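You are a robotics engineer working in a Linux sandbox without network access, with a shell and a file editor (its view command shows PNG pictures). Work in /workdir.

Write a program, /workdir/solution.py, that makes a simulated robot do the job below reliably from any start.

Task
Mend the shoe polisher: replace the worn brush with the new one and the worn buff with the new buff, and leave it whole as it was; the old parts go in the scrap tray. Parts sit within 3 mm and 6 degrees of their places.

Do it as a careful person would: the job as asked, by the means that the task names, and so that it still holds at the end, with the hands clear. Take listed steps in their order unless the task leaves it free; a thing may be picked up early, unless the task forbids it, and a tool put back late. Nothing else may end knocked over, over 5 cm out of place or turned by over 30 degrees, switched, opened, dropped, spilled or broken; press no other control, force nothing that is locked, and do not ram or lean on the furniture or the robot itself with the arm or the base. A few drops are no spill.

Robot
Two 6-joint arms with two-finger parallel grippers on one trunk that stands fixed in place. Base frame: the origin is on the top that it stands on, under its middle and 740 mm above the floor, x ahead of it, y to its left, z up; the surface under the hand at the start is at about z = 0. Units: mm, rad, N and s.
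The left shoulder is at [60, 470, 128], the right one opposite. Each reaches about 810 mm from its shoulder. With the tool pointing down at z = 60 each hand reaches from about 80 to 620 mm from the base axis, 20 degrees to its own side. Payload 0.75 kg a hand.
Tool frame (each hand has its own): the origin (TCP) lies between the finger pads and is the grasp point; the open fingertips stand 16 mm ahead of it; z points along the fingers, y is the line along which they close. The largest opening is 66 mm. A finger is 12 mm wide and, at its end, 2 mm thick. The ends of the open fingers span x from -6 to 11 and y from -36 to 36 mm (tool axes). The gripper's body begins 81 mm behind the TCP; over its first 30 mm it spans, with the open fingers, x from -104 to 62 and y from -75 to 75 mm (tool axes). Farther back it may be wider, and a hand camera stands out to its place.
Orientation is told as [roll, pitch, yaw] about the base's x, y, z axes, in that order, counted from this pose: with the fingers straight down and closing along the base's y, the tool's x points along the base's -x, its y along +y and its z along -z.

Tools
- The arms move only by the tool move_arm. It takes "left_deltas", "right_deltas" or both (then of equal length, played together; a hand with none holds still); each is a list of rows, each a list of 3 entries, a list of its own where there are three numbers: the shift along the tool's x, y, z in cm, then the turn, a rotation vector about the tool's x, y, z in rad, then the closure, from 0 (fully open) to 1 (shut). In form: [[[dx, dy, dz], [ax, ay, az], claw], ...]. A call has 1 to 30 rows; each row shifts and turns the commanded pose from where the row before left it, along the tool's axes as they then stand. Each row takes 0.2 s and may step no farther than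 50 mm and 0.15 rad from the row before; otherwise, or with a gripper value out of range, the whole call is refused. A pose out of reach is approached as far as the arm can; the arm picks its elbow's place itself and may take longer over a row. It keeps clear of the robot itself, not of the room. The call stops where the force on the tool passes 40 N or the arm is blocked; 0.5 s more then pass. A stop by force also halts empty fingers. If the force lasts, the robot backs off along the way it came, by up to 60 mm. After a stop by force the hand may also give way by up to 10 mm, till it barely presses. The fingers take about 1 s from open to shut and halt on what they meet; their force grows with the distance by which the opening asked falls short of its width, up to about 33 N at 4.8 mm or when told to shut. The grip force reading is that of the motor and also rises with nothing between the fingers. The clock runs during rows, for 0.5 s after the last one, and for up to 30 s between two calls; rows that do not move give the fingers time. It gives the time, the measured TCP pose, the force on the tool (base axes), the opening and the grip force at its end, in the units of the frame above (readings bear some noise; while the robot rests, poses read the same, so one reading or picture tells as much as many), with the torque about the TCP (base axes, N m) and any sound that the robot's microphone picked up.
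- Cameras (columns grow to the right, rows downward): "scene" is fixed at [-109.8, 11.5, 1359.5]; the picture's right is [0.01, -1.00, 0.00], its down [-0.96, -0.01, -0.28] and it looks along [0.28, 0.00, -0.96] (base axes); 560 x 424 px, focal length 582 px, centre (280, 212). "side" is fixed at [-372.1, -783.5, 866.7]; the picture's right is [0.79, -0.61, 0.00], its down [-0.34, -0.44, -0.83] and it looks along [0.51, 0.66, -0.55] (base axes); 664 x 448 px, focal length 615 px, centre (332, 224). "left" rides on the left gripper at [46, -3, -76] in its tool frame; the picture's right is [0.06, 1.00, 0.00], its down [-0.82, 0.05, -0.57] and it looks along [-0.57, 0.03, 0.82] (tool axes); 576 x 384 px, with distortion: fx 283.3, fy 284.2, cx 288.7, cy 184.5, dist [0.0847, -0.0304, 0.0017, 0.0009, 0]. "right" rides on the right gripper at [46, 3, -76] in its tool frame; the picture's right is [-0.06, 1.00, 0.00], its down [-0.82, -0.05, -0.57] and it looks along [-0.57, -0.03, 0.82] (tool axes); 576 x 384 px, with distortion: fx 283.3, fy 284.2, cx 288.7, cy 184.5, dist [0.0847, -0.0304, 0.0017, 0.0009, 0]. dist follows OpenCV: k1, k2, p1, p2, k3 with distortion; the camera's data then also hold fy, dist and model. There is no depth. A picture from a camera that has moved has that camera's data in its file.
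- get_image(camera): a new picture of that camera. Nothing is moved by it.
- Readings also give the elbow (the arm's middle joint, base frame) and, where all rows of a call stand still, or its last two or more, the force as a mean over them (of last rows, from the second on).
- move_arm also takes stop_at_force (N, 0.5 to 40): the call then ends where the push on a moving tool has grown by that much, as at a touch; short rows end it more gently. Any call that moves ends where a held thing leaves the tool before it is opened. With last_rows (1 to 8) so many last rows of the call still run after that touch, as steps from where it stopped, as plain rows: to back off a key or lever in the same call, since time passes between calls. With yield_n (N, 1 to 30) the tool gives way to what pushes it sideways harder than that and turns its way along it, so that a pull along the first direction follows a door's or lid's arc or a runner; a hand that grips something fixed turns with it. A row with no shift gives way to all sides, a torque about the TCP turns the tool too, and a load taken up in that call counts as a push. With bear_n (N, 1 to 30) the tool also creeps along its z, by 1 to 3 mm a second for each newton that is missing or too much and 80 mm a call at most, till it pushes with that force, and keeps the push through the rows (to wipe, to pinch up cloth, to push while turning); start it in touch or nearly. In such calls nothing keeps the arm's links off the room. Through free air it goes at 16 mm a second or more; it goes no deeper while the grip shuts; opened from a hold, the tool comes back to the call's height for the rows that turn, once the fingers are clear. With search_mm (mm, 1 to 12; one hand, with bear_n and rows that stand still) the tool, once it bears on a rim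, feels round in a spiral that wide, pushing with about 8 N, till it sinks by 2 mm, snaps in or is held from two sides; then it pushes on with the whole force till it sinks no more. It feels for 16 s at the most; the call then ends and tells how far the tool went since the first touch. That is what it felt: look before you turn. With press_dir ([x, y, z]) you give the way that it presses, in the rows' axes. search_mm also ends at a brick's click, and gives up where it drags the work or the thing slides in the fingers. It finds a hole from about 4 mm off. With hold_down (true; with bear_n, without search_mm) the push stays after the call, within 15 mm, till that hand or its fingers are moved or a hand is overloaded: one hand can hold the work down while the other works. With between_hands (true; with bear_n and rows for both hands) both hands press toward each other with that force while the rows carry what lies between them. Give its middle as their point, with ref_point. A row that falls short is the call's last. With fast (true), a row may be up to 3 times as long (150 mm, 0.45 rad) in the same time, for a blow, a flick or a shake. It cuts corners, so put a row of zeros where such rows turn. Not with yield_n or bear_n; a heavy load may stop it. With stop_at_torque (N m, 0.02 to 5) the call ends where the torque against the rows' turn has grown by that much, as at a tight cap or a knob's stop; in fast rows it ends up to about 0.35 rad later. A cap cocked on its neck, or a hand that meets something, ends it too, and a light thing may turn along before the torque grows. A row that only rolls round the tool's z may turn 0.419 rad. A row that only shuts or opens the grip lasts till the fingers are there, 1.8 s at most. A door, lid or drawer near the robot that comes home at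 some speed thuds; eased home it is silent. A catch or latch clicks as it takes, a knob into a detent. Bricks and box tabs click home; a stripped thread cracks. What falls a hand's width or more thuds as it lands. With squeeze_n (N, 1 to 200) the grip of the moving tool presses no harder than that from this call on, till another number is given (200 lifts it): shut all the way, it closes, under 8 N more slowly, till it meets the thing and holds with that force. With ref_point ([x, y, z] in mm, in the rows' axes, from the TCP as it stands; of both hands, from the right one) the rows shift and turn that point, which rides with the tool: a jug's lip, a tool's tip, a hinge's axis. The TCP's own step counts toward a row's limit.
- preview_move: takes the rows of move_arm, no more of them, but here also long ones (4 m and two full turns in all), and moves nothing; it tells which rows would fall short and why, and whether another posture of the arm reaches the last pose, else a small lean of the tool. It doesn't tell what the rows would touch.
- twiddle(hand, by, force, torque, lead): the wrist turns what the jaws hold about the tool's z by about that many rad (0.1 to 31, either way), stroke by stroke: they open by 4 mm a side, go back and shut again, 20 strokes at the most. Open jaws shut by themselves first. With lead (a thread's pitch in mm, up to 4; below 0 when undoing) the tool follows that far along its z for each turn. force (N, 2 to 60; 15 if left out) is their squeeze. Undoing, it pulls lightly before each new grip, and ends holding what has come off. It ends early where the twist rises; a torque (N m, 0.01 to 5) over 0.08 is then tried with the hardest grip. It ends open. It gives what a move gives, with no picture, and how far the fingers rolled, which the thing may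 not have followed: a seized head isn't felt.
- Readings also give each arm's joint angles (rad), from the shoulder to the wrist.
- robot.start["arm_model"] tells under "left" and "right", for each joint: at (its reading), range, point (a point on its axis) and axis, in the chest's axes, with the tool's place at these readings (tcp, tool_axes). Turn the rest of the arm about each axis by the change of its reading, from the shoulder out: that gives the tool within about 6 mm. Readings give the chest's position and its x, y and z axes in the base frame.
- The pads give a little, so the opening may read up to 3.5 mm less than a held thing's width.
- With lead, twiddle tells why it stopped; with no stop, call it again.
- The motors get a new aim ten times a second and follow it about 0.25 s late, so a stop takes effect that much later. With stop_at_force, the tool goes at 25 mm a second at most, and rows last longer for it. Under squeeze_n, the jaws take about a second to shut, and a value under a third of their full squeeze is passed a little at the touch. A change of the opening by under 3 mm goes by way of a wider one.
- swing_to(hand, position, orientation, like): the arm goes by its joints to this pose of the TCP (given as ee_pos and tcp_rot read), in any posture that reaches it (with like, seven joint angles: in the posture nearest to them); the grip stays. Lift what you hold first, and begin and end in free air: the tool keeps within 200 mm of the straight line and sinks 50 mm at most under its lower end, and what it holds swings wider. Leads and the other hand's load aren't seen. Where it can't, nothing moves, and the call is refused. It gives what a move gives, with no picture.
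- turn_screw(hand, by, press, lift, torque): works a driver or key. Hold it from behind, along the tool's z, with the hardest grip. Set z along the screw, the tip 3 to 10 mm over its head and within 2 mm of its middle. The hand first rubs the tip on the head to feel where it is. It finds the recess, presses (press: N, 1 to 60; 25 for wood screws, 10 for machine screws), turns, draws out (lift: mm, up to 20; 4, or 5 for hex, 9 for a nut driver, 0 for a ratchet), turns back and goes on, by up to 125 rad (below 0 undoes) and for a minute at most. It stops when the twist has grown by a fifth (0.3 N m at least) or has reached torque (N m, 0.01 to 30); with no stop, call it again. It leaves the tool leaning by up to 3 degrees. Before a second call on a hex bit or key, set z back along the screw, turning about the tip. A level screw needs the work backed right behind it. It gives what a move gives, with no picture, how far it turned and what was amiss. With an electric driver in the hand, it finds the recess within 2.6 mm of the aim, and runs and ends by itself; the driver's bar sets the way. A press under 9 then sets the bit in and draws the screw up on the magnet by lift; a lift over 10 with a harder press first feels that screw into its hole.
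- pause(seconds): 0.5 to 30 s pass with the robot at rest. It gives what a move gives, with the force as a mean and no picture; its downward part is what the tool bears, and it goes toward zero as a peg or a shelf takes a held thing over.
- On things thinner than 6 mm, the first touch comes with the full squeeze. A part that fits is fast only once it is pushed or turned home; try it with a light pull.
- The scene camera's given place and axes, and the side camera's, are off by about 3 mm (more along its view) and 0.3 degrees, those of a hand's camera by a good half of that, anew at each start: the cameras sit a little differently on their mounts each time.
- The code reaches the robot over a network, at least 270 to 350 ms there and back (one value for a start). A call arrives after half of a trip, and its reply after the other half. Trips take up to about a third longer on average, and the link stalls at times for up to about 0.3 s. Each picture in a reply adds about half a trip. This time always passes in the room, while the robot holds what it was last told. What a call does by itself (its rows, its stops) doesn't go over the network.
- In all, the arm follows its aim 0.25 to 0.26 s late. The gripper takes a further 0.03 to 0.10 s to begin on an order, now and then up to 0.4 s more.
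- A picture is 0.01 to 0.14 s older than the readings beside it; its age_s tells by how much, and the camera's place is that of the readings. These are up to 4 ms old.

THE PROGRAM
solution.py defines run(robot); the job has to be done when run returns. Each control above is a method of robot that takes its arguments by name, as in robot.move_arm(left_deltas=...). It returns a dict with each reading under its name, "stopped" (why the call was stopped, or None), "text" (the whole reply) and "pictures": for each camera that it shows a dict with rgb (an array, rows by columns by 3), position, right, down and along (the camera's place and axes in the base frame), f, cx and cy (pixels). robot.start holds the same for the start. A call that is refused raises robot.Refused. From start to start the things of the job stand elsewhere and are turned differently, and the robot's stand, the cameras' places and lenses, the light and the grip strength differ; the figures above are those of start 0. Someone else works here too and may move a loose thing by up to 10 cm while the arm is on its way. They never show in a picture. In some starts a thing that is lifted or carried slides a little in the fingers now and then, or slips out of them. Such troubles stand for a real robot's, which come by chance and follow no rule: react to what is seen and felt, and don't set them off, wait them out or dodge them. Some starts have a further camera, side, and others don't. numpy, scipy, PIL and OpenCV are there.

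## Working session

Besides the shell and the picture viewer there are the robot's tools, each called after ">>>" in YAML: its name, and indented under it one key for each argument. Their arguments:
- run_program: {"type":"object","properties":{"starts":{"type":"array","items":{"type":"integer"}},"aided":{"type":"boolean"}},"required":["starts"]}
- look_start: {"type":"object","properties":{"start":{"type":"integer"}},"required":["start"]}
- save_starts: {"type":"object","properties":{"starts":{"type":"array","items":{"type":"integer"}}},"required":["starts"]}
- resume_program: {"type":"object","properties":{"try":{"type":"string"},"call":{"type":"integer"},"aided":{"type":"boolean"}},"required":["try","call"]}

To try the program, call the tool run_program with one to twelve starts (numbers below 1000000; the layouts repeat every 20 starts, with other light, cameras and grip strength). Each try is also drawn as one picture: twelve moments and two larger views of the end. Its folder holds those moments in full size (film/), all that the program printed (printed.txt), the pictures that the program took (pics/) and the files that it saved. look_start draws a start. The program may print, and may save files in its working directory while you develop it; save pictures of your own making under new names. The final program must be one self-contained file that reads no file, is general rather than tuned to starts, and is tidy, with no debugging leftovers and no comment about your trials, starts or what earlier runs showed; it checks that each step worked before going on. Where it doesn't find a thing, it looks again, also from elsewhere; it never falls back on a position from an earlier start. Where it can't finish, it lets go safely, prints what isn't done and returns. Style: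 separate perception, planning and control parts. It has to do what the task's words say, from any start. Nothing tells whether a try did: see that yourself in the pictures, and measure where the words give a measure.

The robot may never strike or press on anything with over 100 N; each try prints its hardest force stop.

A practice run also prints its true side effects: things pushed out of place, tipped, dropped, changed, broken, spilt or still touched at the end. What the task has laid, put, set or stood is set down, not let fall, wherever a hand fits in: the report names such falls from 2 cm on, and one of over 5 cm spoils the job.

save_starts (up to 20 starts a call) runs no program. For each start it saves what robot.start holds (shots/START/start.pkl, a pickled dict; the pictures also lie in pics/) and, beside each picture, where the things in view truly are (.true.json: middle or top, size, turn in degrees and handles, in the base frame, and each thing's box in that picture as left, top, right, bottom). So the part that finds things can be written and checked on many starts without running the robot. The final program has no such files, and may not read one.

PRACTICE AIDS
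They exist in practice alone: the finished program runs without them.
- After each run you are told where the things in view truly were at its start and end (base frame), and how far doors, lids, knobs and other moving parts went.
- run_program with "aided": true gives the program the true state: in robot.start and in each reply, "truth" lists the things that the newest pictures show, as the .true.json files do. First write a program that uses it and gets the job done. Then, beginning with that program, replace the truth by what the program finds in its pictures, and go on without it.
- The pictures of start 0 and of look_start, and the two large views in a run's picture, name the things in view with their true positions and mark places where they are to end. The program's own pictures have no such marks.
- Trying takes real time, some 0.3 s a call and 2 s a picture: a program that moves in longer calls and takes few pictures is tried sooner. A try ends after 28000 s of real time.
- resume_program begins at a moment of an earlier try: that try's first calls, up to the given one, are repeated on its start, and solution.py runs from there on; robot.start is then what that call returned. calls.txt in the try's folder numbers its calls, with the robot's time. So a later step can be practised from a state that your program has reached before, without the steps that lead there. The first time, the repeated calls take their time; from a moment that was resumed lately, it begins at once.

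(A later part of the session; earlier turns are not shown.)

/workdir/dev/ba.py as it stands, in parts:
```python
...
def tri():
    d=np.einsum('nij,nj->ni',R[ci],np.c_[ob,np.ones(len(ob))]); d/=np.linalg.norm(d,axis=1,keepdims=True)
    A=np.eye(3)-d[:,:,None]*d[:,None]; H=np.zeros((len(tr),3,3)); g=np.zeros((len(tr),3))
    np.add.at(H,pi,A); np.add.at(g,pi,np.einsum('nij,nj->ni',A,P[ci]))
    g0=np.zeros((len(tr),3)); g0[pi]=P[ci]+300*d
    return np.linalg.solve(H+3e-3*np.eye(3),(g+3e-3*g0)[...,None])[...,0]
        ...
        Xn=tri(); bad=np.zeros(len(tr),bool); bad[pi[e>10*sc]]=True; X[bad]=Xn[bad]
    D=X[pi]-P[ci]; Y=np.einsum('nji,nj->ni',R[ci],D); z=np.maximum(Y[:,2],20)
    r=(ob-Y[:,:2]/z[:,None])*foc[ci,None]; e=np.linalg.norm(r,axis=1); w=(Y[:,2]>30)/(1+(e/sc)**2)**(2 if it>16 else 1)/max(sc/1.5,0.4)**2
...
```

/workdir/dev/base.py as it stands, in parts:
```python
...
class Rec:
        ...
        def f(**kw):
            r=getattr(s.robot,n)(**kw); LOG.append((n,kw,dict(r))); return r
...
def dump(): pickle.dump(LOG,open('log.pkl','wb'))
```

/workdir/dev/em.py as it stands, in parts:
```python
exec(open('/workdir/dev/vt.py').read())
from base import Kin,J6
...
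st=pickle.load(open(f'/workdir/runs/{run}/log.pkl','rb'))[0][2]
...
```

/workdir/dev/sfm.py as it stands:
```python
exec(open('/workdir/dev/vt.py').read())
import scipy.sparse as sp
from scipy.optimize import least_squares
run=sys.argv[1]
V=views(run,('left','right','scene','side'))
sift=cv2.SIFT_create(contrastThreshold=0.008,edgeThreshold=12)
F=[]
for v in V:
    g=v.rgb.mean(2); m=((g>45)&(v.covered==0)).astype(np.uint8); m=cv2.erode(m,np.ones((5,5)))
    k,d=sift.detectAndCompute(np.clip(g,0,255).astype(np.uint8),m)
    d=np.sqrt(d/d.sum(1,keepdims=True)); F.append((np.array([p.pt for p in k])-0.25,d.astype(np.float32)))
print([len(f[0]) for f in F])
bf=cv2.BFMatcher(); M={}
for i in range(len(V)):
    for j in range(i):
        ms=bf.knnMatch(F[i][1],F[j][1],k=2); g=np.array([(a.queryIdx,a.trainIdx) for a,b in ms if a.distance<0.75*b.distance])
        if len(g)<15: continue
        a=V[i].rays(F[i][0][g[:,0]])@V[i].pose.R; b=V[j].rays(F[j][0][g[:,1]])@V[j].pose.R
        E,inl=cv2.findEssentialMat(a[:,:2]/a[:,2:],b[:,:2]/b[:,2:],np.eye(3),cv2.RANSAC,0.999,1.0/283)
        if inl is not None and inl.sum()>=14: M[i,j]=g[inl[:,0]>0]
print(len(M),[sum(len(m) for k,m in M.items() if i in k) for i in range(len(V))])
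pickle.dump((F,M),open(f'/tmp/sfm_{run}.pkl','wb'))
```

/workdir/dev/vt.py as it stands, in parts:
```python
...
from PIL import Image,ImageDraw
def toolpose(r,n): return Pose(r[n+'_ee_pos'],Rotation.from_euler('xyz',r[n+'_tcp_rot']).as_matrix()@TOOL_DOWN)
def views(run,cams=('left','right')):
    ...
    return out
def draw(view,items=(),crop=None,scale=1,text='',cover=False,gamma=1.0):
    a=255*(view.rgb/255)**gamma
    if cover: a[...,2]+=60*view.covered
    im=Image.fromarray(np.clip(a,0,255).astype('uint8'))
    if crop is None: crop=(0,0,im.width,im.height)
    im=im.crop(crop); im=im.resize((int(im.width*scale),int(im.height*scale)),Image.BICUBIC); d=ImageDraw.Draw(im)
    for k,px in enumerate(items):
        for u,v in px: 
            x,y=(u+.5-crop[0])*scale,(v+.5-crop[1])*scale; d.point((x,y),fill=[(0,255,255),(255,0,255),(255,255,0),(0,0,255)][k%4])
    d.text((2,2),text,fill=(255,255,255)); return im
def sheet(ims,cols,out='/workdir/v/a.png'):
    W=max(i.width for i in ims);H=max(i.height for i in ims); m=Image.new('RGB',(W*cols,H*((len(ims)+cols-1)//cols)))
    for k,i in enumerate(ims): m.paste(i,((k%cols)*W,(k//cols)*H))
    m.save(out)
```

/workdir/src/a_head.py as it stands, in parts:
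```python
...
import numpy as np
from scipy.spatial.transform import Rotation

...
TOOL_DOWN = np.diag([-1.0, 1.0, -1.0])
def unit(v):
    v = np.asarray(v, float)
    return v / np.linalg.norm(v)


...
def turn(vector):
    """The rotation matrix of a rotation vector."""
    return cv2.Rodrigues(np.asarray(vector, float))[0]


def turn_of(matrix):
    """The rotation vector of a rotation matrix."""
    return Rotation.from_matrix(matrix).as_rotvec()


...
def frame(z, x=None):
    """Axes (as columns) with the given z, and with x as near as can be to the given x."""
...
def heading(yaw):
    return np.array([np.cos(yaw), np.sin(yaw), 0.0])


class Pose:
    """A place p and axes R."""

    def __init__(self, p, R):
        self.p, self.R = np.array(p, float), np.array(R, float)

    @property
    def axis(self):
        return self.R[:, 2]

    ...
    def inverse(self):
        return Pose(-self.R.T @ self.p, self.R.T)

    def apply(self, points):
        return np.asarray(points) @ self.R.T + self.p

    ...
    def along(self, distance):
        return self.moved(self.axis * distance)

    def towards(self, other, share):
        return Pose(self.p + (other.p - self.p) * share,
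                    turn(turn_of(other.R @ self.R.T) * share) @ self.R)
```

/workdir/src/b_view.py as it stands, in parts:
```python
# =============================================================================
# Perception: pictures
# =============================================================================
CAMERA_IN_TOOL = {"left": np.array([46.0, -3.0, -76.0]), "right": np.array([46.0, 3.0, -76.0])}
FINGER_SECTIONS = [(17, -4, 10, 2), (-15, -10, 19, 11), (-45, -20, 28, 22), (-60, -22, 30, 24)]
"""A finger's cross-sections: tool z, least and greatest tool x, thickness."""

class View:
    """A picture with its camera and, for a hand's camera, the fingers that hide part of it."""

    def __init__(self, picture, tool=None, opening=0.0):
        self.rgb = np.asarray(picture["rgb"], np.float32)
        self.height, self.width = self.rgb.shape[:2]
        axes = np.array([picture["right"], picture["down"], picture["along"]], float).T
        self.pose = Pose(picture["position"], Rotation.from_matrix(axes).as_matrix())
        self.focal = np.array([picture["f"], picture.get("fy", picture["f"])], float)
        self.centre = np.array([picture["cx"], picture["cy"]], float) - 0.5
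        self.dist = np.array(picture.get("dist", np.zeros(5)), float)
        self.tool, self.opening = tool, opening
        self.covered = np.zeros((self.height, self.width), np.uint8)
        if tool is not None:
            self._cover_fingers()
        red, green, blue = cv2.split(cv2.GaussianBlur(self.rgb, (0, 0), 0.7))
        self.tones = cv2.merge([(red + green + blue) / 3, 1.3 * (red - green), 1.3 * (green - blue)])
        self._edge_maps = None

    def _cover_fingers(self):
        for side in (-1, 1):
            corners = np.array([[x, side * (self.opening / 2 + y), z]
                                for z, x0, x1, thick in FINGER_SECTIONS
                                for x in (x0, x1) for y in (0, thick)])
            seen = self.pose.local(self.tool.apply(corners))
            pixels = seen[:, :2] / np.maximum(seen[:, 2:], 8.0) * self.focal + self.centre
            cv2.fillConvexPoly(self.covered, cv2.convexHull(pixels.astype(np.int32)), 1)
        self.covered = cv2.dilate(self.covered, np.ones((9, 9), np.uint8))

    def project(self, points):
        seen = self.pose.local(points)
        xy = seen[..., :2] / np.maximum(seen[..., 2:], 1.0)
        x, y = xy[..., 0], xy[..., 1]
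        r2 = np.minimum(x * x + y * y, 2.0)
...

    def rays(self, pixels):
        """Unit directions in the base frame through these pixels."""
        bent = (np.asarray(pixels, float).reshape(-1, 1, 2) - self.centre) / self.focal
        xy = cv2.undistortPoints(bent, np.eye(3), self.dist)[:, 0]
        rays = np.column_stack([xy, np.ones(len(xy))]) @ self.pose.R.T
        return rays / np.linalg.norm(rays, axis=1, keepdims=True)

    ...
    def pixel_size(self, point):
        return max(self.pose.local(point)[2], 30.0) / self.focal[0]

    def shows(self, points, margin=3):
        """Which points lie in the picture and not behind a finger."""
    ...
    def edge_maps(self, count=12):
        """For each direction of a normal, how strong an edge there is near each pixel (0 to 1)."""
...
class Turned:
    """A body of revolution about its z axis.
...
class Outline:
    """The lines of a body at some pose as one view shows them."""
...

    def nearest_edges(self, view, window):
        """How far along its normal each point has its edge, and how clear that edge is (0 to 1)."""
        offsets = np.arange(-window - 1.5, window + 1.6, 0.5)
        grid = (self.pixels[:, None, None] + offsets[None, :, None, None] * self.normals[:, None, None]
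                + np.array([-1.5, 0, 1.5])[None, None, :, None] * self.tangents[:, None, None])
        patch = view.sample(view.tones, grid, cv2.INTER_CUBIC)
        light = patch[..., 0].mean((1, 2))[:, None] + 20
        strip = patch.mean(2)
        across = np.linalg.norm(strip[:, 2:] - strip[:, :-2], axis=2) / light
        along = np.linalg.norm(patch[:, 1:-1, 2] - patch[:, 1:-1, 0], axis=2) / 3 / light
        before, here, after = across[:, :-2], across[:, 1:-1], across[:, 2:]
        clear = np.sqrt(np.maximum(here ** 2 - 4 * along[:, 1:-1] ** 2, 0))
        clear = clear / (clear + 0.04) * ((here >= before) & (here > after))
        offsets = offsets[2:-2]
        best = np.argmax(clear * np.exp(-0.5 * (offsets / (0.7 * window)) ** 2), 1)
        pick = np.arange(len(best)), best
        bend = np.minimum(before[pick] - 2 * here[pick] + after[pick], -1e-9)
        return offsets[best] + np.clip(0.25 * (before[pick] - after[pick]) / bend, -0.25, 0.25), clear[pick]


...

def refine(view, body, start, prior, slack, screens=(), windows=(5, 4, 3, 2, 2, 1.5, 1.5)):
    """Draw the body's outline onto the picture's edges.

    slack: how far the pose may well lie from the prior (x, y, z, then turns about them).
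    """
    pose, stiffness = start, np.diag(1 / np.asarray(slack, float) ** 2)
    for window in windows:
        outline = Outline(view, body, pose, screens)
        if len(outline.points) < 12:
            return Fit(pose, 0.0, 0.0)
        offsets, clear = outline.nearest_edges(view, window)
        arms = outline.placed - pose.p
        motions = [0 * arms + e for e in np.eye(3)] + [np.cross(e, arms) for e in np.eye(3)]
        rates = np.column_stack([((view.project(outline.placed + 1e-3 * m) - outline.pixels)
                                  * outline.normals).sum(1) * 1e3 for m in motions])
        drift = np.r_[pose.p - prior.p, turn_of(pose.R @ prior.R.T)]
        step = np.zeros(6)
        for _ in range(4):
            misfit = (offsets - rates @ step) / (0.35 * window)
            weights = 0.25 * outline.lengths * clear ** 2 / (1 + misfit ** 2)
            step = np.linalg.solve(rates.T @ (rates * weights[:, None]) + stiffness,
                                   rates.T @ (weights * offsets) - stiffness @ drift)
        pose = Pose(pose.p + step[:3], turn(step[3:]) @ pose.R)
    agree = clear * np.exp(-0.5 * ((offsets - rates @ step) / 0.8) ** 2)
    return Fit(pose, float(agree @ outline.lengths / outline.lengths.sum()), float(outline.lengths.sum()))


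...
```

```bash
cd /workdir
python3 - <<'E'
s=open('/workdir/src/a_head.py').read()
s=s.replace('return Rotation.from_matrix(matrix).as_rotvec()','return cv2.Rodrigues(matrix)[0][:, 0]')
s=s.replace('''class Pose:
''','''def nearest_axes(columns):
    """Exact axes from rounded ones."""
    return Rotation.from_matrix(np.array(columns, float).T).as_matrix()


def cross_matrices(vectors):
    return np.cross(np.eye(3), vectors[:, None])


class Pose:
''')
s=s.replace('''    def towards(self, other, share):''','''    def nudged(self, step):
        """This pose shifted by step[:3] and turned about its place by step[3:]."""
        return Pose(self.p + step[:3], turn(step[3:]) @ self.R)

    def step_to(self, other):
        return np.concatenate([other.p - self.p, turn_of(other.R @ self.R.T)])

    def towards(self, other, share):''')
s=s.replace('''        return Pose(self.p + (other.p - self.p) * share,
                    turn(turn_of(other.R @ self.R.T) * share) @ self.R)
''','''        return self.nudged(self.step_to(other) * share)


def tool_reading(reply, side):
    angles = reply[side + "_tcp_rot"]
    return Pose(reply[side + "_ee_pos"], Rotation.from_euler("xyz", angles).as_matrix() @ TOOL_DOWN)


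def camera_reading(picture):
    return Pose(picture["position"], nearest_axes([picture[name] for name in ("right", "down", "along")]))


class Linkage:
    """An arm's joints and camera, with the errors of its readings.

    errors: shift and turn of the arm's foot, offsets of the six joints, shift and turn of
    the camera on its mount.  Joint angles are always those that the motors read.
    """

    spread = np.array([5.0] * 3 + [0.008] * 3 + [0.012] * 3 + [0.06] * 3 + [1.8] * 3 + [0.003] * 3)

    def __init__(self, start, side):
        model = start["arm_model"][side]
        chest = Pose(start["chest position"], nearest_axes(start["chest axes"]))
        self.moving = [i for i, (low, high) in enumerate(model["range"]) if high > low]
        self.zero = np.array(model["at"])[self.moving]
        self.limits = np.array(model["range"])[self.moving]
        self.points = chest.apply(np.array(model["point"])[self.moving])
        self.axes = np.array([chest.R @ unit(model["axis"][i]) for i in self.moving])
        self.tool = chest * Pose(model["tcp"], nearest_axes(model["tool_axes"]))
        self.mount = tool_reading(start, side).inverse() * camera_reading(start["pictures"][side])
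        self.shoulder = self.points[1]
        self.errors = np.zeros(18)

    def unfold(self, joints):
        """The tool's pose as it is read, and the joints' places and axes."""
        R, shift = np.eye(3), np.zeros(3)
        points, axes = np.empty((6, 3)), np.empty((6, 3))
        for i, angle in enumerate(joints - self.zero):
            points[i], axes[i] = R @ self.points[i] + shift, R @ self.axes[i]
            R = R @ turn(self.axes[i] * angle)
            shift = points[i] - R @ self.points[i]
        return Pose(shift, R) * self.tool, points, axes

    def solve(self, reading, joints):
        """The joint angles, next to the given ones, at which the tool reads so."""
        scale = np.array([1, 1, 1, 200, 200, 200.0])
        for _ in range(40):
            tool, points, axes = self.unfold(joints)
            miss = tool.step_to(reading) * scale
            if miss @ miss < 1e-4:
                break
            rates = np.hstack([np.cross(axes, tool.p - points), axes]) * scale
            step = np.linalg.solve(rates @ rates.T + np.eye(6), rates @ miss)
            joints = joints + step / max(1.0, np.abs(step).max() / 0.3)
        return joints

    def _foot(self, errors):
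        R = turn(errors[3:6])
        return Pose(errors[:3] + self.shoulder - R @ self.shoulder, R)

    def true_tool(self, joints, errors=None):
        errors = self.errors if errors is None else errors
        return self._foot(errors) * self.unfold(joints + errors[6:12])[0]

    def true_camera(self, joints, errors):
        return self.true_tool(joints, errors) * self.mount.nudged(errors[12:])

    def joints_for(self, pose, joints):
        """The joint angles, next to the given ones, that put the tool truly at this pose."""
        offsets = self.errors[6:12]
        return self.solve(self._foot(self.errors).inverse() * pose, joints + offsets) - offsets


class Stand:
    """A fixed camera, with the errors of its given place."""

    spread = np.array([3.5] * 3 + [0.005] * 3)

    def __init__(self, picture):
        self.given = camera_reading(picture)
        self.errors = np.zeros(6)

    def true_camera(self, joints, errors):
        return self.given.nudged(errors)
''')
open('/workdir/src/a_head.py','w').write(s)

s=open('/workdir/src/b_view.py').read()
i=s.index('# =============================================================================\n# Perception: fitting')
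fit=s[i:]; s=s[:i]
a=s.index('CAMERA_IN_TOOL'); b=s.index('FINGER_SECTIONS'); s=s[:a]+s[b:]
a=s.index('class View:'); b=s.index('    def _cover_fingers')
s=s[:a]+'''class View:
    """A picture, taken from a Stand or from a Linkage whose fingers hide part of it."""

    def __init__(self, picture, carrier, joints=None, opening=0.0):
        self.rgb = np.asarray(picture["rgb"], np.float32)
        self.height, self.width = self.rgb.shape[:2]
        self.focal = np.array([picture["f"], picture.get("fy", picture["f"])], float)
        self.centre = np.array([picture["cx"], picture["cy"]], float) - 0.5
        self.dist = np.array(picture.get("dist", np.zeros(5)), float)
        self.carrier, self.joints, self.opening = carrier, joints, opening
        if joints is not None:
            self.joints = carrier.solve(camera_reading(picture) * carrier.mount.inverse(), joints)
        self.place()
        self.covered = np.zeros((self.height, self.width), np.uint8)
        if joints is not None:
            self._cover_fingers()
        red, green, blue = cv2.split(cv2.GaussianBlur(self.rgb, (0, 0), 0.7))
        self.tones = cv2.merge([(red + green + blue) / 3, 1.3 * (red - green), 1.3 * (green - blue)])
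        self._edge_maps = None

    def place(self):
        """Work out the camera's pose from what is now known of its carrier's errors."""
        self.pose = self.carrier.true_camera(self.joints, self.carrier.errors)
        self.tool = None if self.joints is None else self.carrier.true_tool(self.joints)

'''+s[b:]
s=s.replace('''    def rays(self, pixels):
        """Unit directions in the base frame through these pixels."""
        bent = (np.asarray(pixels, float).reshape(-1, 1, 2) - self.centre) / self.focal
        xy = cv2.undistortPoints(bent, np.eye(3), self.dist)[:, 0]
''','''    def slopes(self, pixels):
        """The pixels' places on the plane one unit ahead of the camera."""
        bent = (np.asarray(pixels, float).reshape(-1, 1, 2) - self.centre) / self.focal
        return cv2.undistortPoints(bent, np.eye(3), self.dist)[:, 0]

    def rays(self, pixels):
        """Unit directions in the base frame through these pixels."""
        xy = self.slopes(pixels)
''')
open('/workdir/src/b_view.py','w').write(s.rstrip()+'\n')
open('/workdir/src/e_fit.py','w').write('\n\n'+fit)
s=open('/workdir/src/a_head.py').read()
s=s.replace('from scipy.spatial.transform','from scipy import sparse\nfrom scipy.sparse.csgraph import connected_components\nfrom scipy.spatial.transform')
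open('/workdir/src/a_head.py','w').write(s)
E
cat > src/d_survey.py <<'E'


# =============================================================================
# Perception: calibrating the arms on what their cameras see
# =============================================================================
class Survey:
    """Pictures of the room at rest, adjusted together to find the errors of their carriers."""

    def __init__(self):
        self.views, self.slopes, self.marks, self.links = [], [], [], []
        self.points = np.zeros((0, 3))
        self.support = {}

    def add(self, view):
        """Find the picture's features, and link them with those of the earlier pictures."""
        light = view.rgb.mean(2)
        mask = cv2.erode(((light > 0.3 * np.median(light)) & (view.covered == 0)).astype(np.uint8),
                         np.ones((5, 5)))
        spots, marks = cv2.SIFT_create(1800, 3, 0.008, 12).detectAndCompute(light.astype(np.uint8), mask)
        if len(spots) < 30:
            return
        marks = np.sqrt(marks / marks.sum(1, keepdims=True))
        slopes = view.slopes(np.array([spot.pt for spot in spots]) - 0.25)
        first, earlier = sum(map(len, self.slopes)), 0
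        for old_slopes, old_marks in zip(self.slopes, self.marks):
            likeness = marks @ old_marks.T
            two = np.sqrt(np.maximum(1 - np.partition(likeness, -2, axis=1)[:, -2:], 0))
            new = np.flatnonzero(two[:, 1] < 0.77 * two[:, 0])
            old = likeness[new].argmax(1)
            if len(new) >= 12:
                _, agree = cv2.findEssentialMat(slopes[new], old_slopes[old], np.eye(3),
                                                cv2.RANSAC, 0.999, 1.2 / view.focal[0])
                if agree is not None and agree.sum() >= 12:
                    self.links.append(np.column_stack([first + new, earlier + old])[agree[:, 0] > 0])
            earlier += len(old_slopes)
        self.views.append(view)
        self.slopes.append(slopes)
        self.marks.append(marks)

    def _tracks(self):
        """For each sighting of a linked feature: its picture, its point and its slopes."""
        pictures = np.repeat(np.arange(len(self.views)), [len(s) for s in self.slopes])
        links = np.vstack(self.links)
        graph = sparse.coo_matrix((np.ones(len(links)), links.T), shape=(len(pictures),) * 2)
        _, points = connected_components(graph, directed=False)
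        sizes = np.bincount(points)
        distinct = np.bincount(np.unique(points * len(self.views) + pictures) // len(self.views))
        keep = ((sizes > 1) & (sizes == distinct))[points]
        return pictures[keep], np.unique(points[keep], return_inverse=True)[1], np.vstack(self.slopes)[keep]

    def _rates(self, carriers):
        """How each camera's pose changes with each error."""
        rows = []
        for view in self.views:
            row = []
            for carrier in carriers:
                block = np.zeros((6, len(carrier.errors)))
                for i, step in enumerate(np.diag(carrier.spread * 0.01) if carrier is view.carrier else ()):
                    moved = carrier.true_camera(view.joints, carrier.errors + step)
                    block[:, i] = view.pose.step_to(moved) / step[i]
                row.append(block)
            rows.append(np.hstack(row))
        return np.array(rows)

    def adjust(self):
        """Bundle adjustment of the carriers' errors and the points; the table is put at z = 0."""
        if not self.links:
            return
        picture, point, slopes = self._tracks()
        carriers = list(dict.fromkeys(view.carrier for view in self.views))
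        spread = np.concatenate([carrier.spread for carrier in carriers])
        focal = np.array([view.focal[0] for view in self.views])[picture]
        per_point = sparse.csr_matrix((np.ones(len(point)), (point, np.arange(len(point)))))

        def summed(values):
            return (per_point @ values.reshape(len(values), -1)).reshape((-1,) + values.shape[1:])

        for stage, blur in enumerate(np.repeat([20, 10, 5, 2.5, 1.2, 0.7], 4)):
            eyes = np.array([view.pose.p for view in self.views])[picture]
            axes = np.array([view.pose.R for view in self.views])[picture]
            if stage % 4 == 0 and blur > 2:
                rays = np.einsum("nij,nj->ni", axes, np.column_stack([slopes, np.ones(len(slopes))]))
                rays /= np.linalg.norm(rays, axis=1, keepdims=True)
                across = 1.001 * np.eye(3) - rays[:, :, None] * rays[:, None]
                places = np.linalg.solve(summed(across), summed(across @ (eyes + 350 * rays)[..., None]))[..., 0]
            sight = places[point] - eyes
            seen = np.einsum("nji,nj->ni", axes, sight)
            depth = np.maximum(seen[:, 2:], 20)
            miss = (slopes - seen[:, :2] / depth) * focal[:, None]
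            misfit = np.linalg.norm(miss, axis=1) / blur
            weight = ((seen[:, 2] > 30) / (1 + misfit ** 2) ** (2 if blur < 2 else 1) / blur ** 2)[:, None, None]
            lens = np.concatenate([np.broadcast_to(np.eye(2), (len(seen), 2, 2)),
                                   -(seen[:, :2] / depth)[..., None]], 2) * (focal[:, None] / depth)[..., None]
            by_point = lens @ axes.transpose(0, 2, 1)
            by_error = np.concatenate([-by_point, by_point @ cross_matrices(sight)], 2) @ self._rates(carriers)[picture]

            weighted = (weight * by_point).transpose(0, 2, 1)
            firmness = summed(weighted @ by_point) + np.eye(3) / 150 ** 2
            pull = summed(weighted @ miss[..., None])
            if blur < 5:
                on_table = 0.2 / (2 * blur) ** 2 / (1 + (places[:, 2] / (2 * blur)) ** 2) ** 2
                firmness[:, 2, 2] += on_table
                pull[:, 2, 0] -= on_table * places[:, 2]
            coupling = summed(weighted @ by_error)
            follow = np.linalg.solve(firmness, coupling)
            flat, flat_follow = (weight * by_error).reshape(-1, len(spread)), follow.reshape(-1, len(spread))
            errors = np.concatenate([carrier.errors for carrier in carriers])
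            step = np.linalg.solve(
                flat.T @ by_error.reshape(flat.shape) - coupling.reshape(flat_follow.shape).T @ flat_follow
                + np.diag(spread ** -2.0),
                flat.T @ miss.ravel() - flat_follow.T @ pull.ravel() - errors / spread ** 2)
            places += np.linalg.solve(firmness, pull)[..., 0] - follow @ step
            for carrier in carriers:
                carrier.errors, step = carrier.errors + step[:len(carrier.errors)], step[len(carrier.errors):]
            for view in self.views:
                view.place()

        sound = misfit < 1.5
        sharp = np.linalg.eigvalsh(firmness)[:, 0] > 1 / 5 ** 2
        self.points = places[(np.bincount(point, sound) >= 3) & sharp]
        counts = np.bincount(picture, sound, len(self.views))
        self.support = {carrier: sum(count >= 25 for count, view in zip(counts, self.views) if view.carrier is carrier)
                        for carrier in carriers}
E
python3 - <<'E'
s=open('/workdir/dev/vt.py').read()
a=s.index('def toolpose'); b=s.index('def draw')
s=s[:a]+'''def views(run,cams=('left','right'),car=None):
    L=pickle.load(open(f'/workdir/runs/{run}/log.pkl','rb')); out=[]; last=None; st=L[0][2]
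    car=car or {**{n:Linkage(st,n) for n in('left','right')},**{n:Stand(st['pictures'][n]) for n in('scene','side') if n in st['pictures']}}
    for n,kw,r in L:
        if 'time' in r and 'left_ee_pos' in r: last=r
        if n=='get_image' and kw['camera'] in cams:
            c=kw['camera']; p=r['pictures'][c]
            v=View(p,car[c],np.array(last[c+'_joint angles'])[car[c].moving],last[c+'_grip_width']) if c in('left','right') else View(p,car[c])
            v.reading=last; v.truth=r.get('truth'); v.cam=c; v.tag=r.get('tag',''); out.append(v)
    return out
'''+s[b:]
open('/workdir/dev/vt.py','w').write(s)
E
cat > /tmp/t3.py <<'E'
exec(open('/workdir/dev/vt.py').read())
V=views('012_start0',('left','right','scene','side')); car={v.cam:v.carrier for v in V}
def go(idx):
    for c in car.values(): c.errors=c.errors*0
    for v in V: v.place()
    t=time.time(); S=Survey()
    for i in idx: S.add(V[i])
    t1=time.time(); S.adjust()
    for v in V: v.place()
    print(len(idx),'views',round(t1-t,1),round(time.time()-t1,1),'s points',len(S.points),list(S.support.values()))
    return [v.tool for v in V[:64]],S
ref,S=go(range(66))
for n in car: print(n,(car[n].errors*np.where(car[n].spread<0.1,1e3,1)).round(1))
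pickle.dump({n:c.errors for n,c in car.items()},open('/workdir/dev/err0.pkl','wb'))
for sub in([0,2,8,10,13,16,22,27,31],[0,2,10,13,16,22,27],[0,2,16,22,27],[0,7,10,14,26,28]):
    T,S=go(sub+[i+32 for i in sub]+[64])
    d=np.array([a.step_to(b) for a,b in zip(ref,T)])
    for k in(slice(0,32),slice(32,64)): print('  mean',d[k,:3].mean(0),'sd',d[k,:3].std(0),'max',np.abs(d[k,:3]-d[k,:3].mean(0)).max(0),'deg',np.degrees(np.abs(d[k,3:]).max(0)))
E
python3 /tmp/t3.py
```

```text
66 views 48.2 4.4 s points 2133 [np.int64(32), np.int64(32), np.int64(1), np.int64(1)]
left [ -4.5  -2.8   0.5   8.6  -5.7  -7.4  16.7  10.5 -11.3 -82.5   5.2  -4.1   1.2  -0.7  -1.8  -0.3   0.2   0.1]
right [ 2.9  0.4 -0.4  4.  -4.9 -2.9 -6.6  7.3 -2.6 34.7 23.7 -3.4 -0.3  0.2  0.   0.7  3.4 -0. ]
scene [ 0.3  1.8 -0.1  3.7  0.  -0.7]
side [ 0.2 -0.4 -0.2  1.2  1.9  1.2]
19 views 5.7 1.0 s points 360 [np.int64(9), np.int64(9), np.int64(1)]
  mean [ 0.31 -0.18  0.16] sd [0.11 0.17 0.08] max [0.25 0.37 0.16] deg [0.05 0.07 0.06]
  mean [ 0.47 -0.06  0.65] sd [0.08 0.07 0.09] max [0.21 0.17 0.22] deg [0.09 0.12 0.06]
15 views 3.8 0.8 s points 289 [np.int64(7), np.int64(7), np.int64(1)]
  mean [ 0.52 -0.3  -0.39] sd [0.12 0.17 0.13] max [0.2  0.34 0.23] deg [0.12 0.07 0.05]
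  mean [ 0.97 -0.08  0.57] sd [0.05 0.1  0.13] max [0.15 0.29 0.33] deg [0.14 0.07 0.04]
11 views 2.0 0.6 s points 140 [np.int64(4), np.int64(5), np.int64(1)]
  mean [-0.19  0.58  0.49] sd [0.15 0.14 0.27] max [0.3  0.27 0.63] deg [0.14 0.06 0.1 ]
  mean [0.49 0.43 0.43] sd [0.09 0.04 0.16] max [0.32 0.11 0.39] deg [0.07 0.12 0.08]
13 views 2.8 0.7 s points 249 [np.int64(6), np.int64(6), np.int64(1)]
  mean [-0.28  0.36  0.19] sd [0.16 0.17 0.12] max [0.42 0.39 0.26] deg [0.18 0.12 0.28]
  mean [0.79 0.06 0.32] sd [0.06 0.09 0.06] max [0.21 0.19 0.15] deg [0.09 0.07 0.06]
```

```bash
cd /workdir; wc -l src/*.py; ls dev/err0.pkl; for r in 002 004 007 010 011 012; do echo $r $(ls runs/${r}_start0/log.pkl 2>/dev/null) $(ls runs/${r}_start0/pics/*.png | wc -l); done; cat runs/011_start0/pics/207_left.json
```

```text
  203 src/a_head.py
  106 src/b_view.py
  123 src/d_survey.py
  186 src/e_fit.py
  618 total
dev/err0.pkl
002 runs/002_start0/log.pkl 15
004 runs/004_start0/log.pkl 15
007 runs/007_start0/log.pkl 17
010 runs/010_start0/log.pkl 20
011 17
012 runs/012_start0/log.pkl 70
{"position": [72.0, 135.1, 381.6], "right": [-0.0662, 0.9976, -0.023], "down": [0.7059, 0.0631, 0.7055], "along": [0.7053, 0.0305, -0.7082], "f": 283.3, "cx": 288.7, "cy": 184.5, "fy": 284.2, "dist": [0.0847, -0.0304, 0.0017, 0.0009, 0], "model": "radial", "age_s": 0.037}
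```

```bash
cd /workdir; python3 - <<'E'
s=open('/workdir/src/e_fit.py').read()
a=s.index('def refine(')
s=s[:a]+'''def refine(views, body, start, prior, slack, screens=(), windows=(5, 4, 3, 2, 2, 1.5, 1.5)):
    """Draw the body's outline onto the pictures' edges.

    slack: how far the pose may well lie from the prior (along its x, y, z, then about them).
    """
    pose, axes = start, np.kron(np.eye(2), prior.R)
    stiffness = axes @ np.diag(np.asarray(slack, float) ** -2) @ axes.T
    for window in windows:
        rows = []
        for view in views:
            outline = Outline(view, body, pose, screens)
            if len(outline.points) >= 8:
                rows.append(np.column_stack([*outline.nearest_edges(view, window), outline.lengths,
                                             outline.rates(view, pose)]))
        if not rows:
            return Fit(pose, 0.0, 0.0)
        rows = np.vstack(rows)
        (offsets, clear, lengths), rates = rows[:, :3].T, rows[:, 3:]
        drift, step = prior.step_to(pose), np.zeros(6)
        for _ in range(4):
            misfit = (offsets - rates @ step) / (0.35 * window)
            weights = 0.25 * lengths * clear ** 2 / (1 + misfit ** 2)
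            step = np.linalg.solve(rates.T @ (rates * weights[:, None]) + stiffness,
                                   rates.T @ (weights * offsets) - stiffness @ drift)
        pose = pose.nudged(step)
    agree = clear * np.exp(-0.5 * ((offsets - rates @ step) / 0.8) ** 2)
    return Fit(pose, float(agree @ lengths / lengths.sum()), float(lengths.sum()))


def sweep(view, body, guesses, reach, plane=None, screens=(), keep=5):
    """The poses within reach of some guess whose outlines match the picture best.

    The guesses slide in the plane with the given normal, else across the line of sight.
    """
    found = []
    for guess in guesses:
        outline = Outline(view, body, guess, screens, density=4)
        if len(outline.points) < max(10, 0.3 * outline.whole):
            continue
        maps = view.edge_maps()
        span = int(reach / view.pixel_size(guess.p)) + 1
        angles = np.arctan2(outline.normals[:, 1], outline.normals[:, 0])
        layers = np.round(angles / np.pi * len(maps)).astype(int) % len(maps)
        total = np.zeros((2 * span + 1, 2 * span + 1), np.float32)
        for layer, (u, v), length in zip(layers, np.round(outline.pixels).astype(int), outline.lengths):
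            u0, v0 = max(u - span, 0), max(v - span, 0)
            patch = maps[layer, v0:v + span + 1, u0:u + span + 1]
            row, column = v0 - v + span, u0 - u + span
            total[row:row + patch.shape[0], column:column + patch.shape[1]] += length * patch
        total = cv2.GaussianBlur(total / outline.lengths.sum(), (0, 0), 0.8)
        middle = outline.placed.mean(0)
        normal = view.pose.axis if plane is None else plane
        for _ in range(2):
            _, score, _, (u, v) = cv2.minMaxLoc(total)
            cv2.circle(total, (u, v), 6, 0, -1)
            ray = view.rays(view.project(middle) + [u - span, v - span])[0]
            shift = view.pose.p + ray * ((middle - view.pose.p) @ normal) / (ray @ normal) - middle
            if np.linalg.norm(shift) < 2 * reach:
                found.append((score, guess.moved(shift)))
    found.sort(key=lambda entry: -entry[0])
    return [pose for _, pose in found[:keep]]


def locate(views, body, guesses, reach, slack, plane=None, screens=()):
    """Find a body that lies within reach of one of the guesses."""
    best = Fit(guesses[0], 0.0, 0.0)
    for view in views[-2:]:
        for start in sweep(view, body, guesses, reach, plane, screens):
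            best = max(best, refine(views, body, start, start, slack, screens), key=lambda fit: fit.score)
    return best
'''
s=s.replace('''    def nearest_edges(self, view, window):''','''    def rates(self, view, pose):
        """How far each point moves along its normal as the body is shifted and turned."""
        arms = self.placed - pose.p
        motions = np.array([0 * arms + e for e in np.eye(3)] + [np.cross(e, arms) for e in np.eye(3)])
        return ((view.project(self.placed + 1e-3 * motions) - self.pixels) * self.normals).sum(2).T * 1e3

    def nearest_edges(self, view, window):''')
open('/workdir/src/e_fit.py','w').write(s)
E
cat > dev/d0.py <<'E'
exec(open('/workdir/dev/vt.py').read())
st=pickle.load(open('/workdir/runs/012_start0/log.pkl','rb'))[0][2]
car={**{n:Linkage(st,n) for n in('left','right')},**{n:Stand(st['pictures'][n]) for n in('scene','side')}}
for n,e in pickle.load(open('/workdir/dev/err0.pkl','rb')).items(): car[n].errors=e
def fromfile(f,opening=66):
    p=json.load(open(f+'.json')); p['rgb']=np.array(Image.open(f+'.png'))[...,:3]; c=car[f.split('_')[-1]]
    tool=camera_reading(p)*c.mount.inverse(); q=c.zero; t0=c.unfold(q)[0]
    for k in np.linspace(0,1,10): q=c.solve(t0.towards(tool,k),q)
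    v=View(p,c,q,opening); v.tag=f[-8:]; return v
V11=[fromfile(f[:-4]) for f in sorted(glob.glob('/workdir/runs/011_start0/pics/*_left.png'))[1:]]
V12=views('012_start0',car=car)
def zoom(v,items,c,half,scale,text='',gamma=0.8):
    u,w=v.project(c); u=int(np.clip(u,half[0],v.width-half[0])); w=int(np.clip(w,half[1],v.height-half[1]))
    return draw(v,items,(u-half[0],w-half[1],u+half[0],w+half[1]),scale,text,gamma=gamma)
def tune(V,make,par,pose,slack,free,screens=(),rounds=3):
    par=dict(par); prior=pose
    def sc(p):
        b=make(**p); t=0;L=0
        for v in V:
            o=Outline(v,b,pose,screens)
            if len(o.points)<8: continue
            off,cl=o.nearest_edges(v,2); t+=(cl*np.exp(-0.5*(off/0.6)**2))@o.lengths; L+=o.lengths.sum()
        return t/L
    for r in range(rounds):
        pose=refine(V,make(**par),pose,prior,slack,screens).pose
        for k in free:
            st=[0.8,0.3,0.12][min(r,2)]; c=par[k]+st*np.arange(-3,4); s=[sc({**par,k:x}) for x in c]; par[k]=round(float(c[np.argmax(s)]),2)
    print(par,'score',round(sc(par),3),pose.p,pose.axis*100); return par,pose
E
cat > /tmp/t4.py <<'E'
exec(open('/workdir/dev/d0.py').read())
def make(R,ring,s1,s2,r2,s3,r3,rn,f0,f1,rf,rs,sh,rp,tip,ch):
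    return Turned([(-50,0),(-50,R),(s1,R),(s2,r2),(s3,r3),(s3,rn),(f0,rn),(f0,rf),(f1,rf),(f1,rs),(sh,rs),(sh,rp),(tip-ch,rp),(tip,rp-ch),(tip,0)],rings=[(ring,R+.3)],fuzzy=[(-51,-49)])
par=dict(R=51,ring=52,s1=58,s2=70,r2=42,s3=75,r3=28,rn=12,f0=94,f1=100,rf=25,rs=6,sh=152,rp=4,tip=166,ch=0.8)
pose=Pose([235,25,95],frame([0,1,0])); V=V11[:10]
par,pose=tune(V,make,par,pose,[3,3,1,.01,.01,.01],[k for k in par if k!='ch'],rounds=4)
b=make(**par)
sheet([zoom(v,[Outline(v,b,pose,density=4).pixels],pose.along(110).p,(140,90),2,v.tag) for v in [V[i] for i in(0,1,3,4,5,8)]],3)
E
time python3 /tmp/t4.py
```

```text
{'R': 50.1, 'ring': 51.76, 's1': 53.98, 's2': 68.4, 'r2': 42.48, 's3': 76.42, 'r3': 29.28, 'rn': 12.0, 'f0': 96.4, 'f1': 102.14, 'rf': 24.08, 'rs': 5.88, 'sh': 153.96, 'rp': 3.88, 'tip': 167.72, 'ch': 0.8} score 0.571 [232.95  25.58  94.34] [ -0.32 100.     0.8 ]
real	0m17.234s
user	0m16.286s
sys	0m0.738s
```

View /workdir/v/a.png

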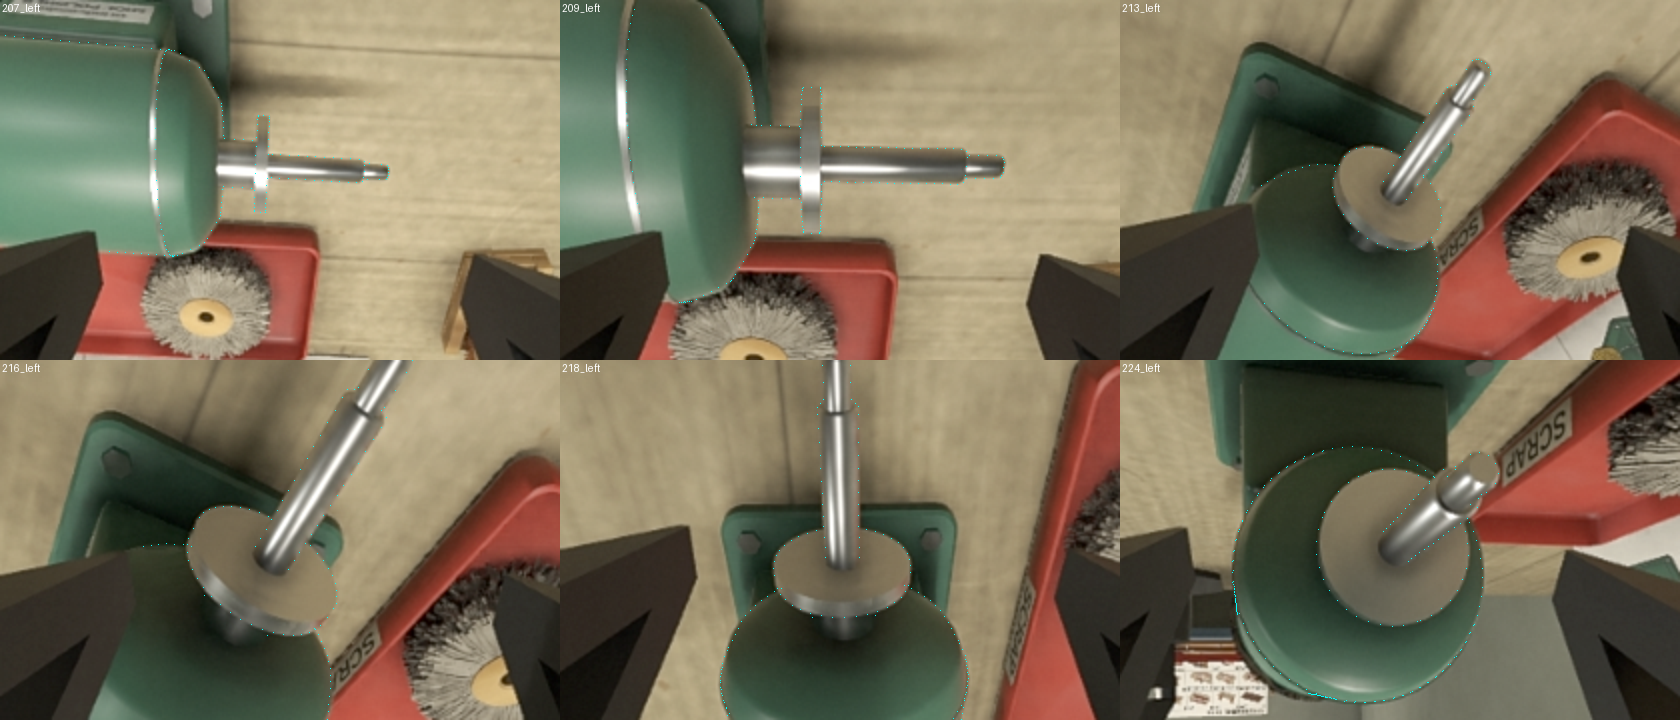

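```bash
cd /workdir; cat > /tmp/t5.py <<'E'
exec(open('/workdir/dev/d0.py').read())
def make(R,ring,s1,s2,r2,s3,r3,f0,f1,rf,w0,w1,p1,rp,c1,rc,ch,ch2):
    h=[(s1,R),(s2,r2),(s3,r3),(s3,12),(f0,12),(f0,rf),(w0,rf),(w0,54),(w1,54),(w1,rp),(p1,rp),(p1,rc),(c1-ch,rc),(c1,rc-ch2),(c1,0)]
    return Turned([(-s,r) for s,r in h[::-1]]+h,rings=[(ring,R+.3),(-ring,R+.3)],fuzzy=[(w0-1,w1+1),(-w1-1,-w0+1)])
par=dict(R=50,ring=51,s1=53,s2=67,r2=42.5,s3=75,r3=29,f0=95,f1=101,rf=24,w0=101,w1=137,p1=152,rp=21,c1=177,rc=14,ch=2,ch2=2)
pose=Pose([233,27,95],frame([0,1,0])); V=[V12[i+k] for k in(0,32) for i in(0,1,2,9,14,15,16,18,21,24,25,26,27)]
par,pose=tune(V,make,par,pose,[3,3,3,.01,.01,.01],[k for k in par if k not in('w0','w1','f1')],rounds=3)
b=make(**par)
sheet([zoom(v,[Outline(v,b,pose,density=4).pixels],pose.along(140*(1 if v.cam=='left' else -1)).p,(110,70),2.5,v.tag) for v in [V12[i] for i in(2,18,27,34,50,59)]],3)
E
time python3 /tmp/t5.py
```

```text
{'R': 49.88, 'ring': 50.2, 's1': 51.26, 's2': 65.78, 'r2': 43.84, 's3': 75.12, 'r3': 29.38, 'f0': 95.0, 'f1': 101, 'rf': 24.0, 'w0': 101, 'w1': 137, 'p1': 152.0, 'rp': 21.0, 'c1': 175.9, 'rc': 13.88, 'ch': 1.34, 'ch2': 1.2} score 0.628 [232.64  26.98  95.19] [ -0.14 100.    -0.02]
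real	0m44.805s
user	0m44.255s
sys	0m0.505s
```

View /workdir/v/a.png

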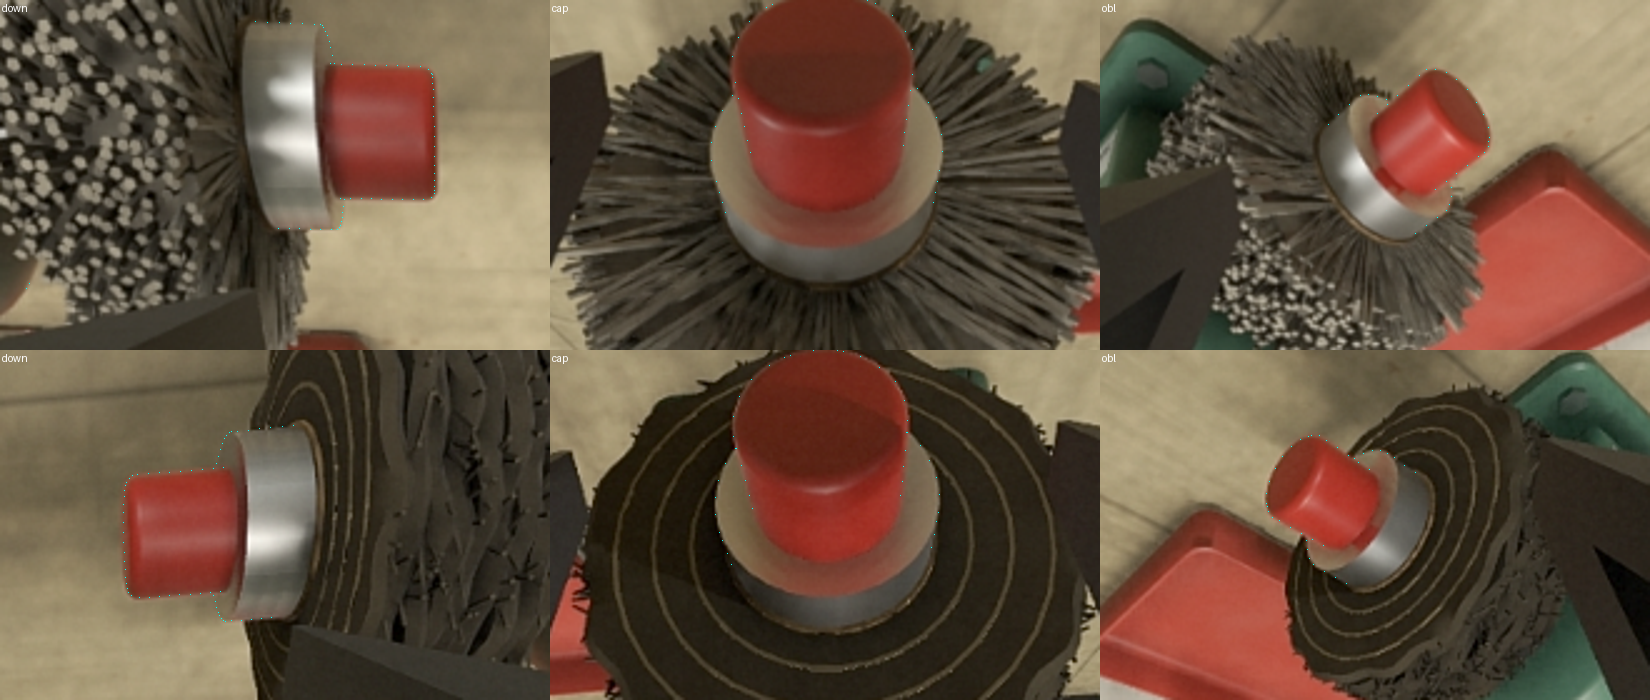

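```bash
cd /workdir; cat > /tmp/t6.py <<'E'
exec(open('/workdir/dev/d0.py').read())
ims=[]
def sp(r,h,b1,b2,d): return Turned([(-h,0),(-h,r),(h,r),(h,0)],rings=[(h,r),(h,b1),(h,b2)][:2])
V=V11[13:16]; par=dict(r=21,h=7,b1=7.5,b2=6.5,d=1)
f=locate(V,sp(**par),[Pose([x,y,7],np.eye(3)) for x in(100,135,170) for y in(300,330,360)],25,[5,5,1,.01,.01,.01],UP); print(f.score,f.pose.p)
par,pose=tune(V,sp,par,f.pose,[3,3,3,.01,.01,.01],['r','b1','h']); b=sp(**par)
ims+=[zoom(v,[Outline(v,b,pose,density=5).pixels],pose.p,(70,60),3,v.tag) for v in V[1:]]
def cp(r,h,c,c0): return Turned([(-h,0),(-h,r-c0),(-h+c0,r),(h-c,r),(h,r-c),(h,0)])
V=V11[10:13]; par=dict(r=14,h=12,c=1.3,c0=0.3)
f=locate(V,cp(**par),[Pose([106,235,14],frame(heading(a))) for a in np.arange(12)*np.pi/6],25,[1,5,5,.2,.01,.01],UP); print(f.score,f.pose.p,f.pose.axis)
par,pose=tune(V,cp,par,f.pose,[3,3,3,.1,.01,.01],['r','h','c','c0']); b=cp(**par)
ims+=[zoom(v,[Outline(v,b,pose,density=5).pixels],pose.p,(70,60),3,v.tag) for v in V[:2]]
def hb(rh,rb): return Turned([(-18,0),(-18,53),(18,53),(18,0)],rings=[(18,rh),(18,rb),(-18,rh),(-18,rb)],fuzzy=[(-30,30)])
V=[V11[i] for i in(1,2,3,4,5,6,7,9)]; par=dict(rh=22,rb=7)
f=locate(V[:3],hb(**par),[Pose([x,y,22],np.eye(3)) for x in(380,405,430) for y in(60,90,120)],20,[5,5,3,.01,.01,.01],UP); print(f.score,f.pose.p)
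par,pose=tune(V,hb,par,f.pose,[3,3,3,.01,.01,.01],['rh','rb']); b=hb(**par)
ims+=[zoom(v,[Outline(v,b,pose,density=5).pixels],pose.along(18).p,(70,60),3,v.tag) for v in (V[0],V[3])]
L=pickle.load(open('/workdir/runs/002_start0/log.pkl','rb'))
for v in views('002_start0',car=car):
    for c in([401,328,63],[272,-287,63]):
        if v.shows(np.array([c],float))[0] and len(ims)<8: ims.append(zoom(v,[],np.array(c,float),(140,120),1.5,v.tag))
sheet(ims,4)
E
time python3 /tmp/t6.py
```

```text
0.8205457344131428 [132.59 332.72   8.15]
{'r': 21.0, 'h': 7.12, 'b1': 7.68, 'b2': 6.5, 'd': 1} score 0.832 [132.61 332.71   8.12] [ -0.2   0.4 100. ]
0.7764015503983908 [103.58 236.59  13.78] [ 0.06  1.   -0.  ]
{'r': 13.88, 'h': 12.0, 'c': -0.06, 'c0': 0.06} score 0.791 [103.59 236.71  13.94] [ 6.14 99.81 -0.43]
0.6731012793751386 [406.92  82.32  21.37]
{'rh': 21.88, 'rb': 7.5} score 0.663 [405.82  82.49  22.18] [  0.54  -0.22 100.  ]Traceback (most recent call last):
  File "/tmp/t6.py", line 19, in <module>
    for v in views('002_start0',car=car):
             ~~~~~^^^^^^^^^^^^^^^^^^^^^^
  File "<string>", line 7, in views
KeyError: 2

real	0m3.820s
user	0m3.369s
sys	0m0.570s
```

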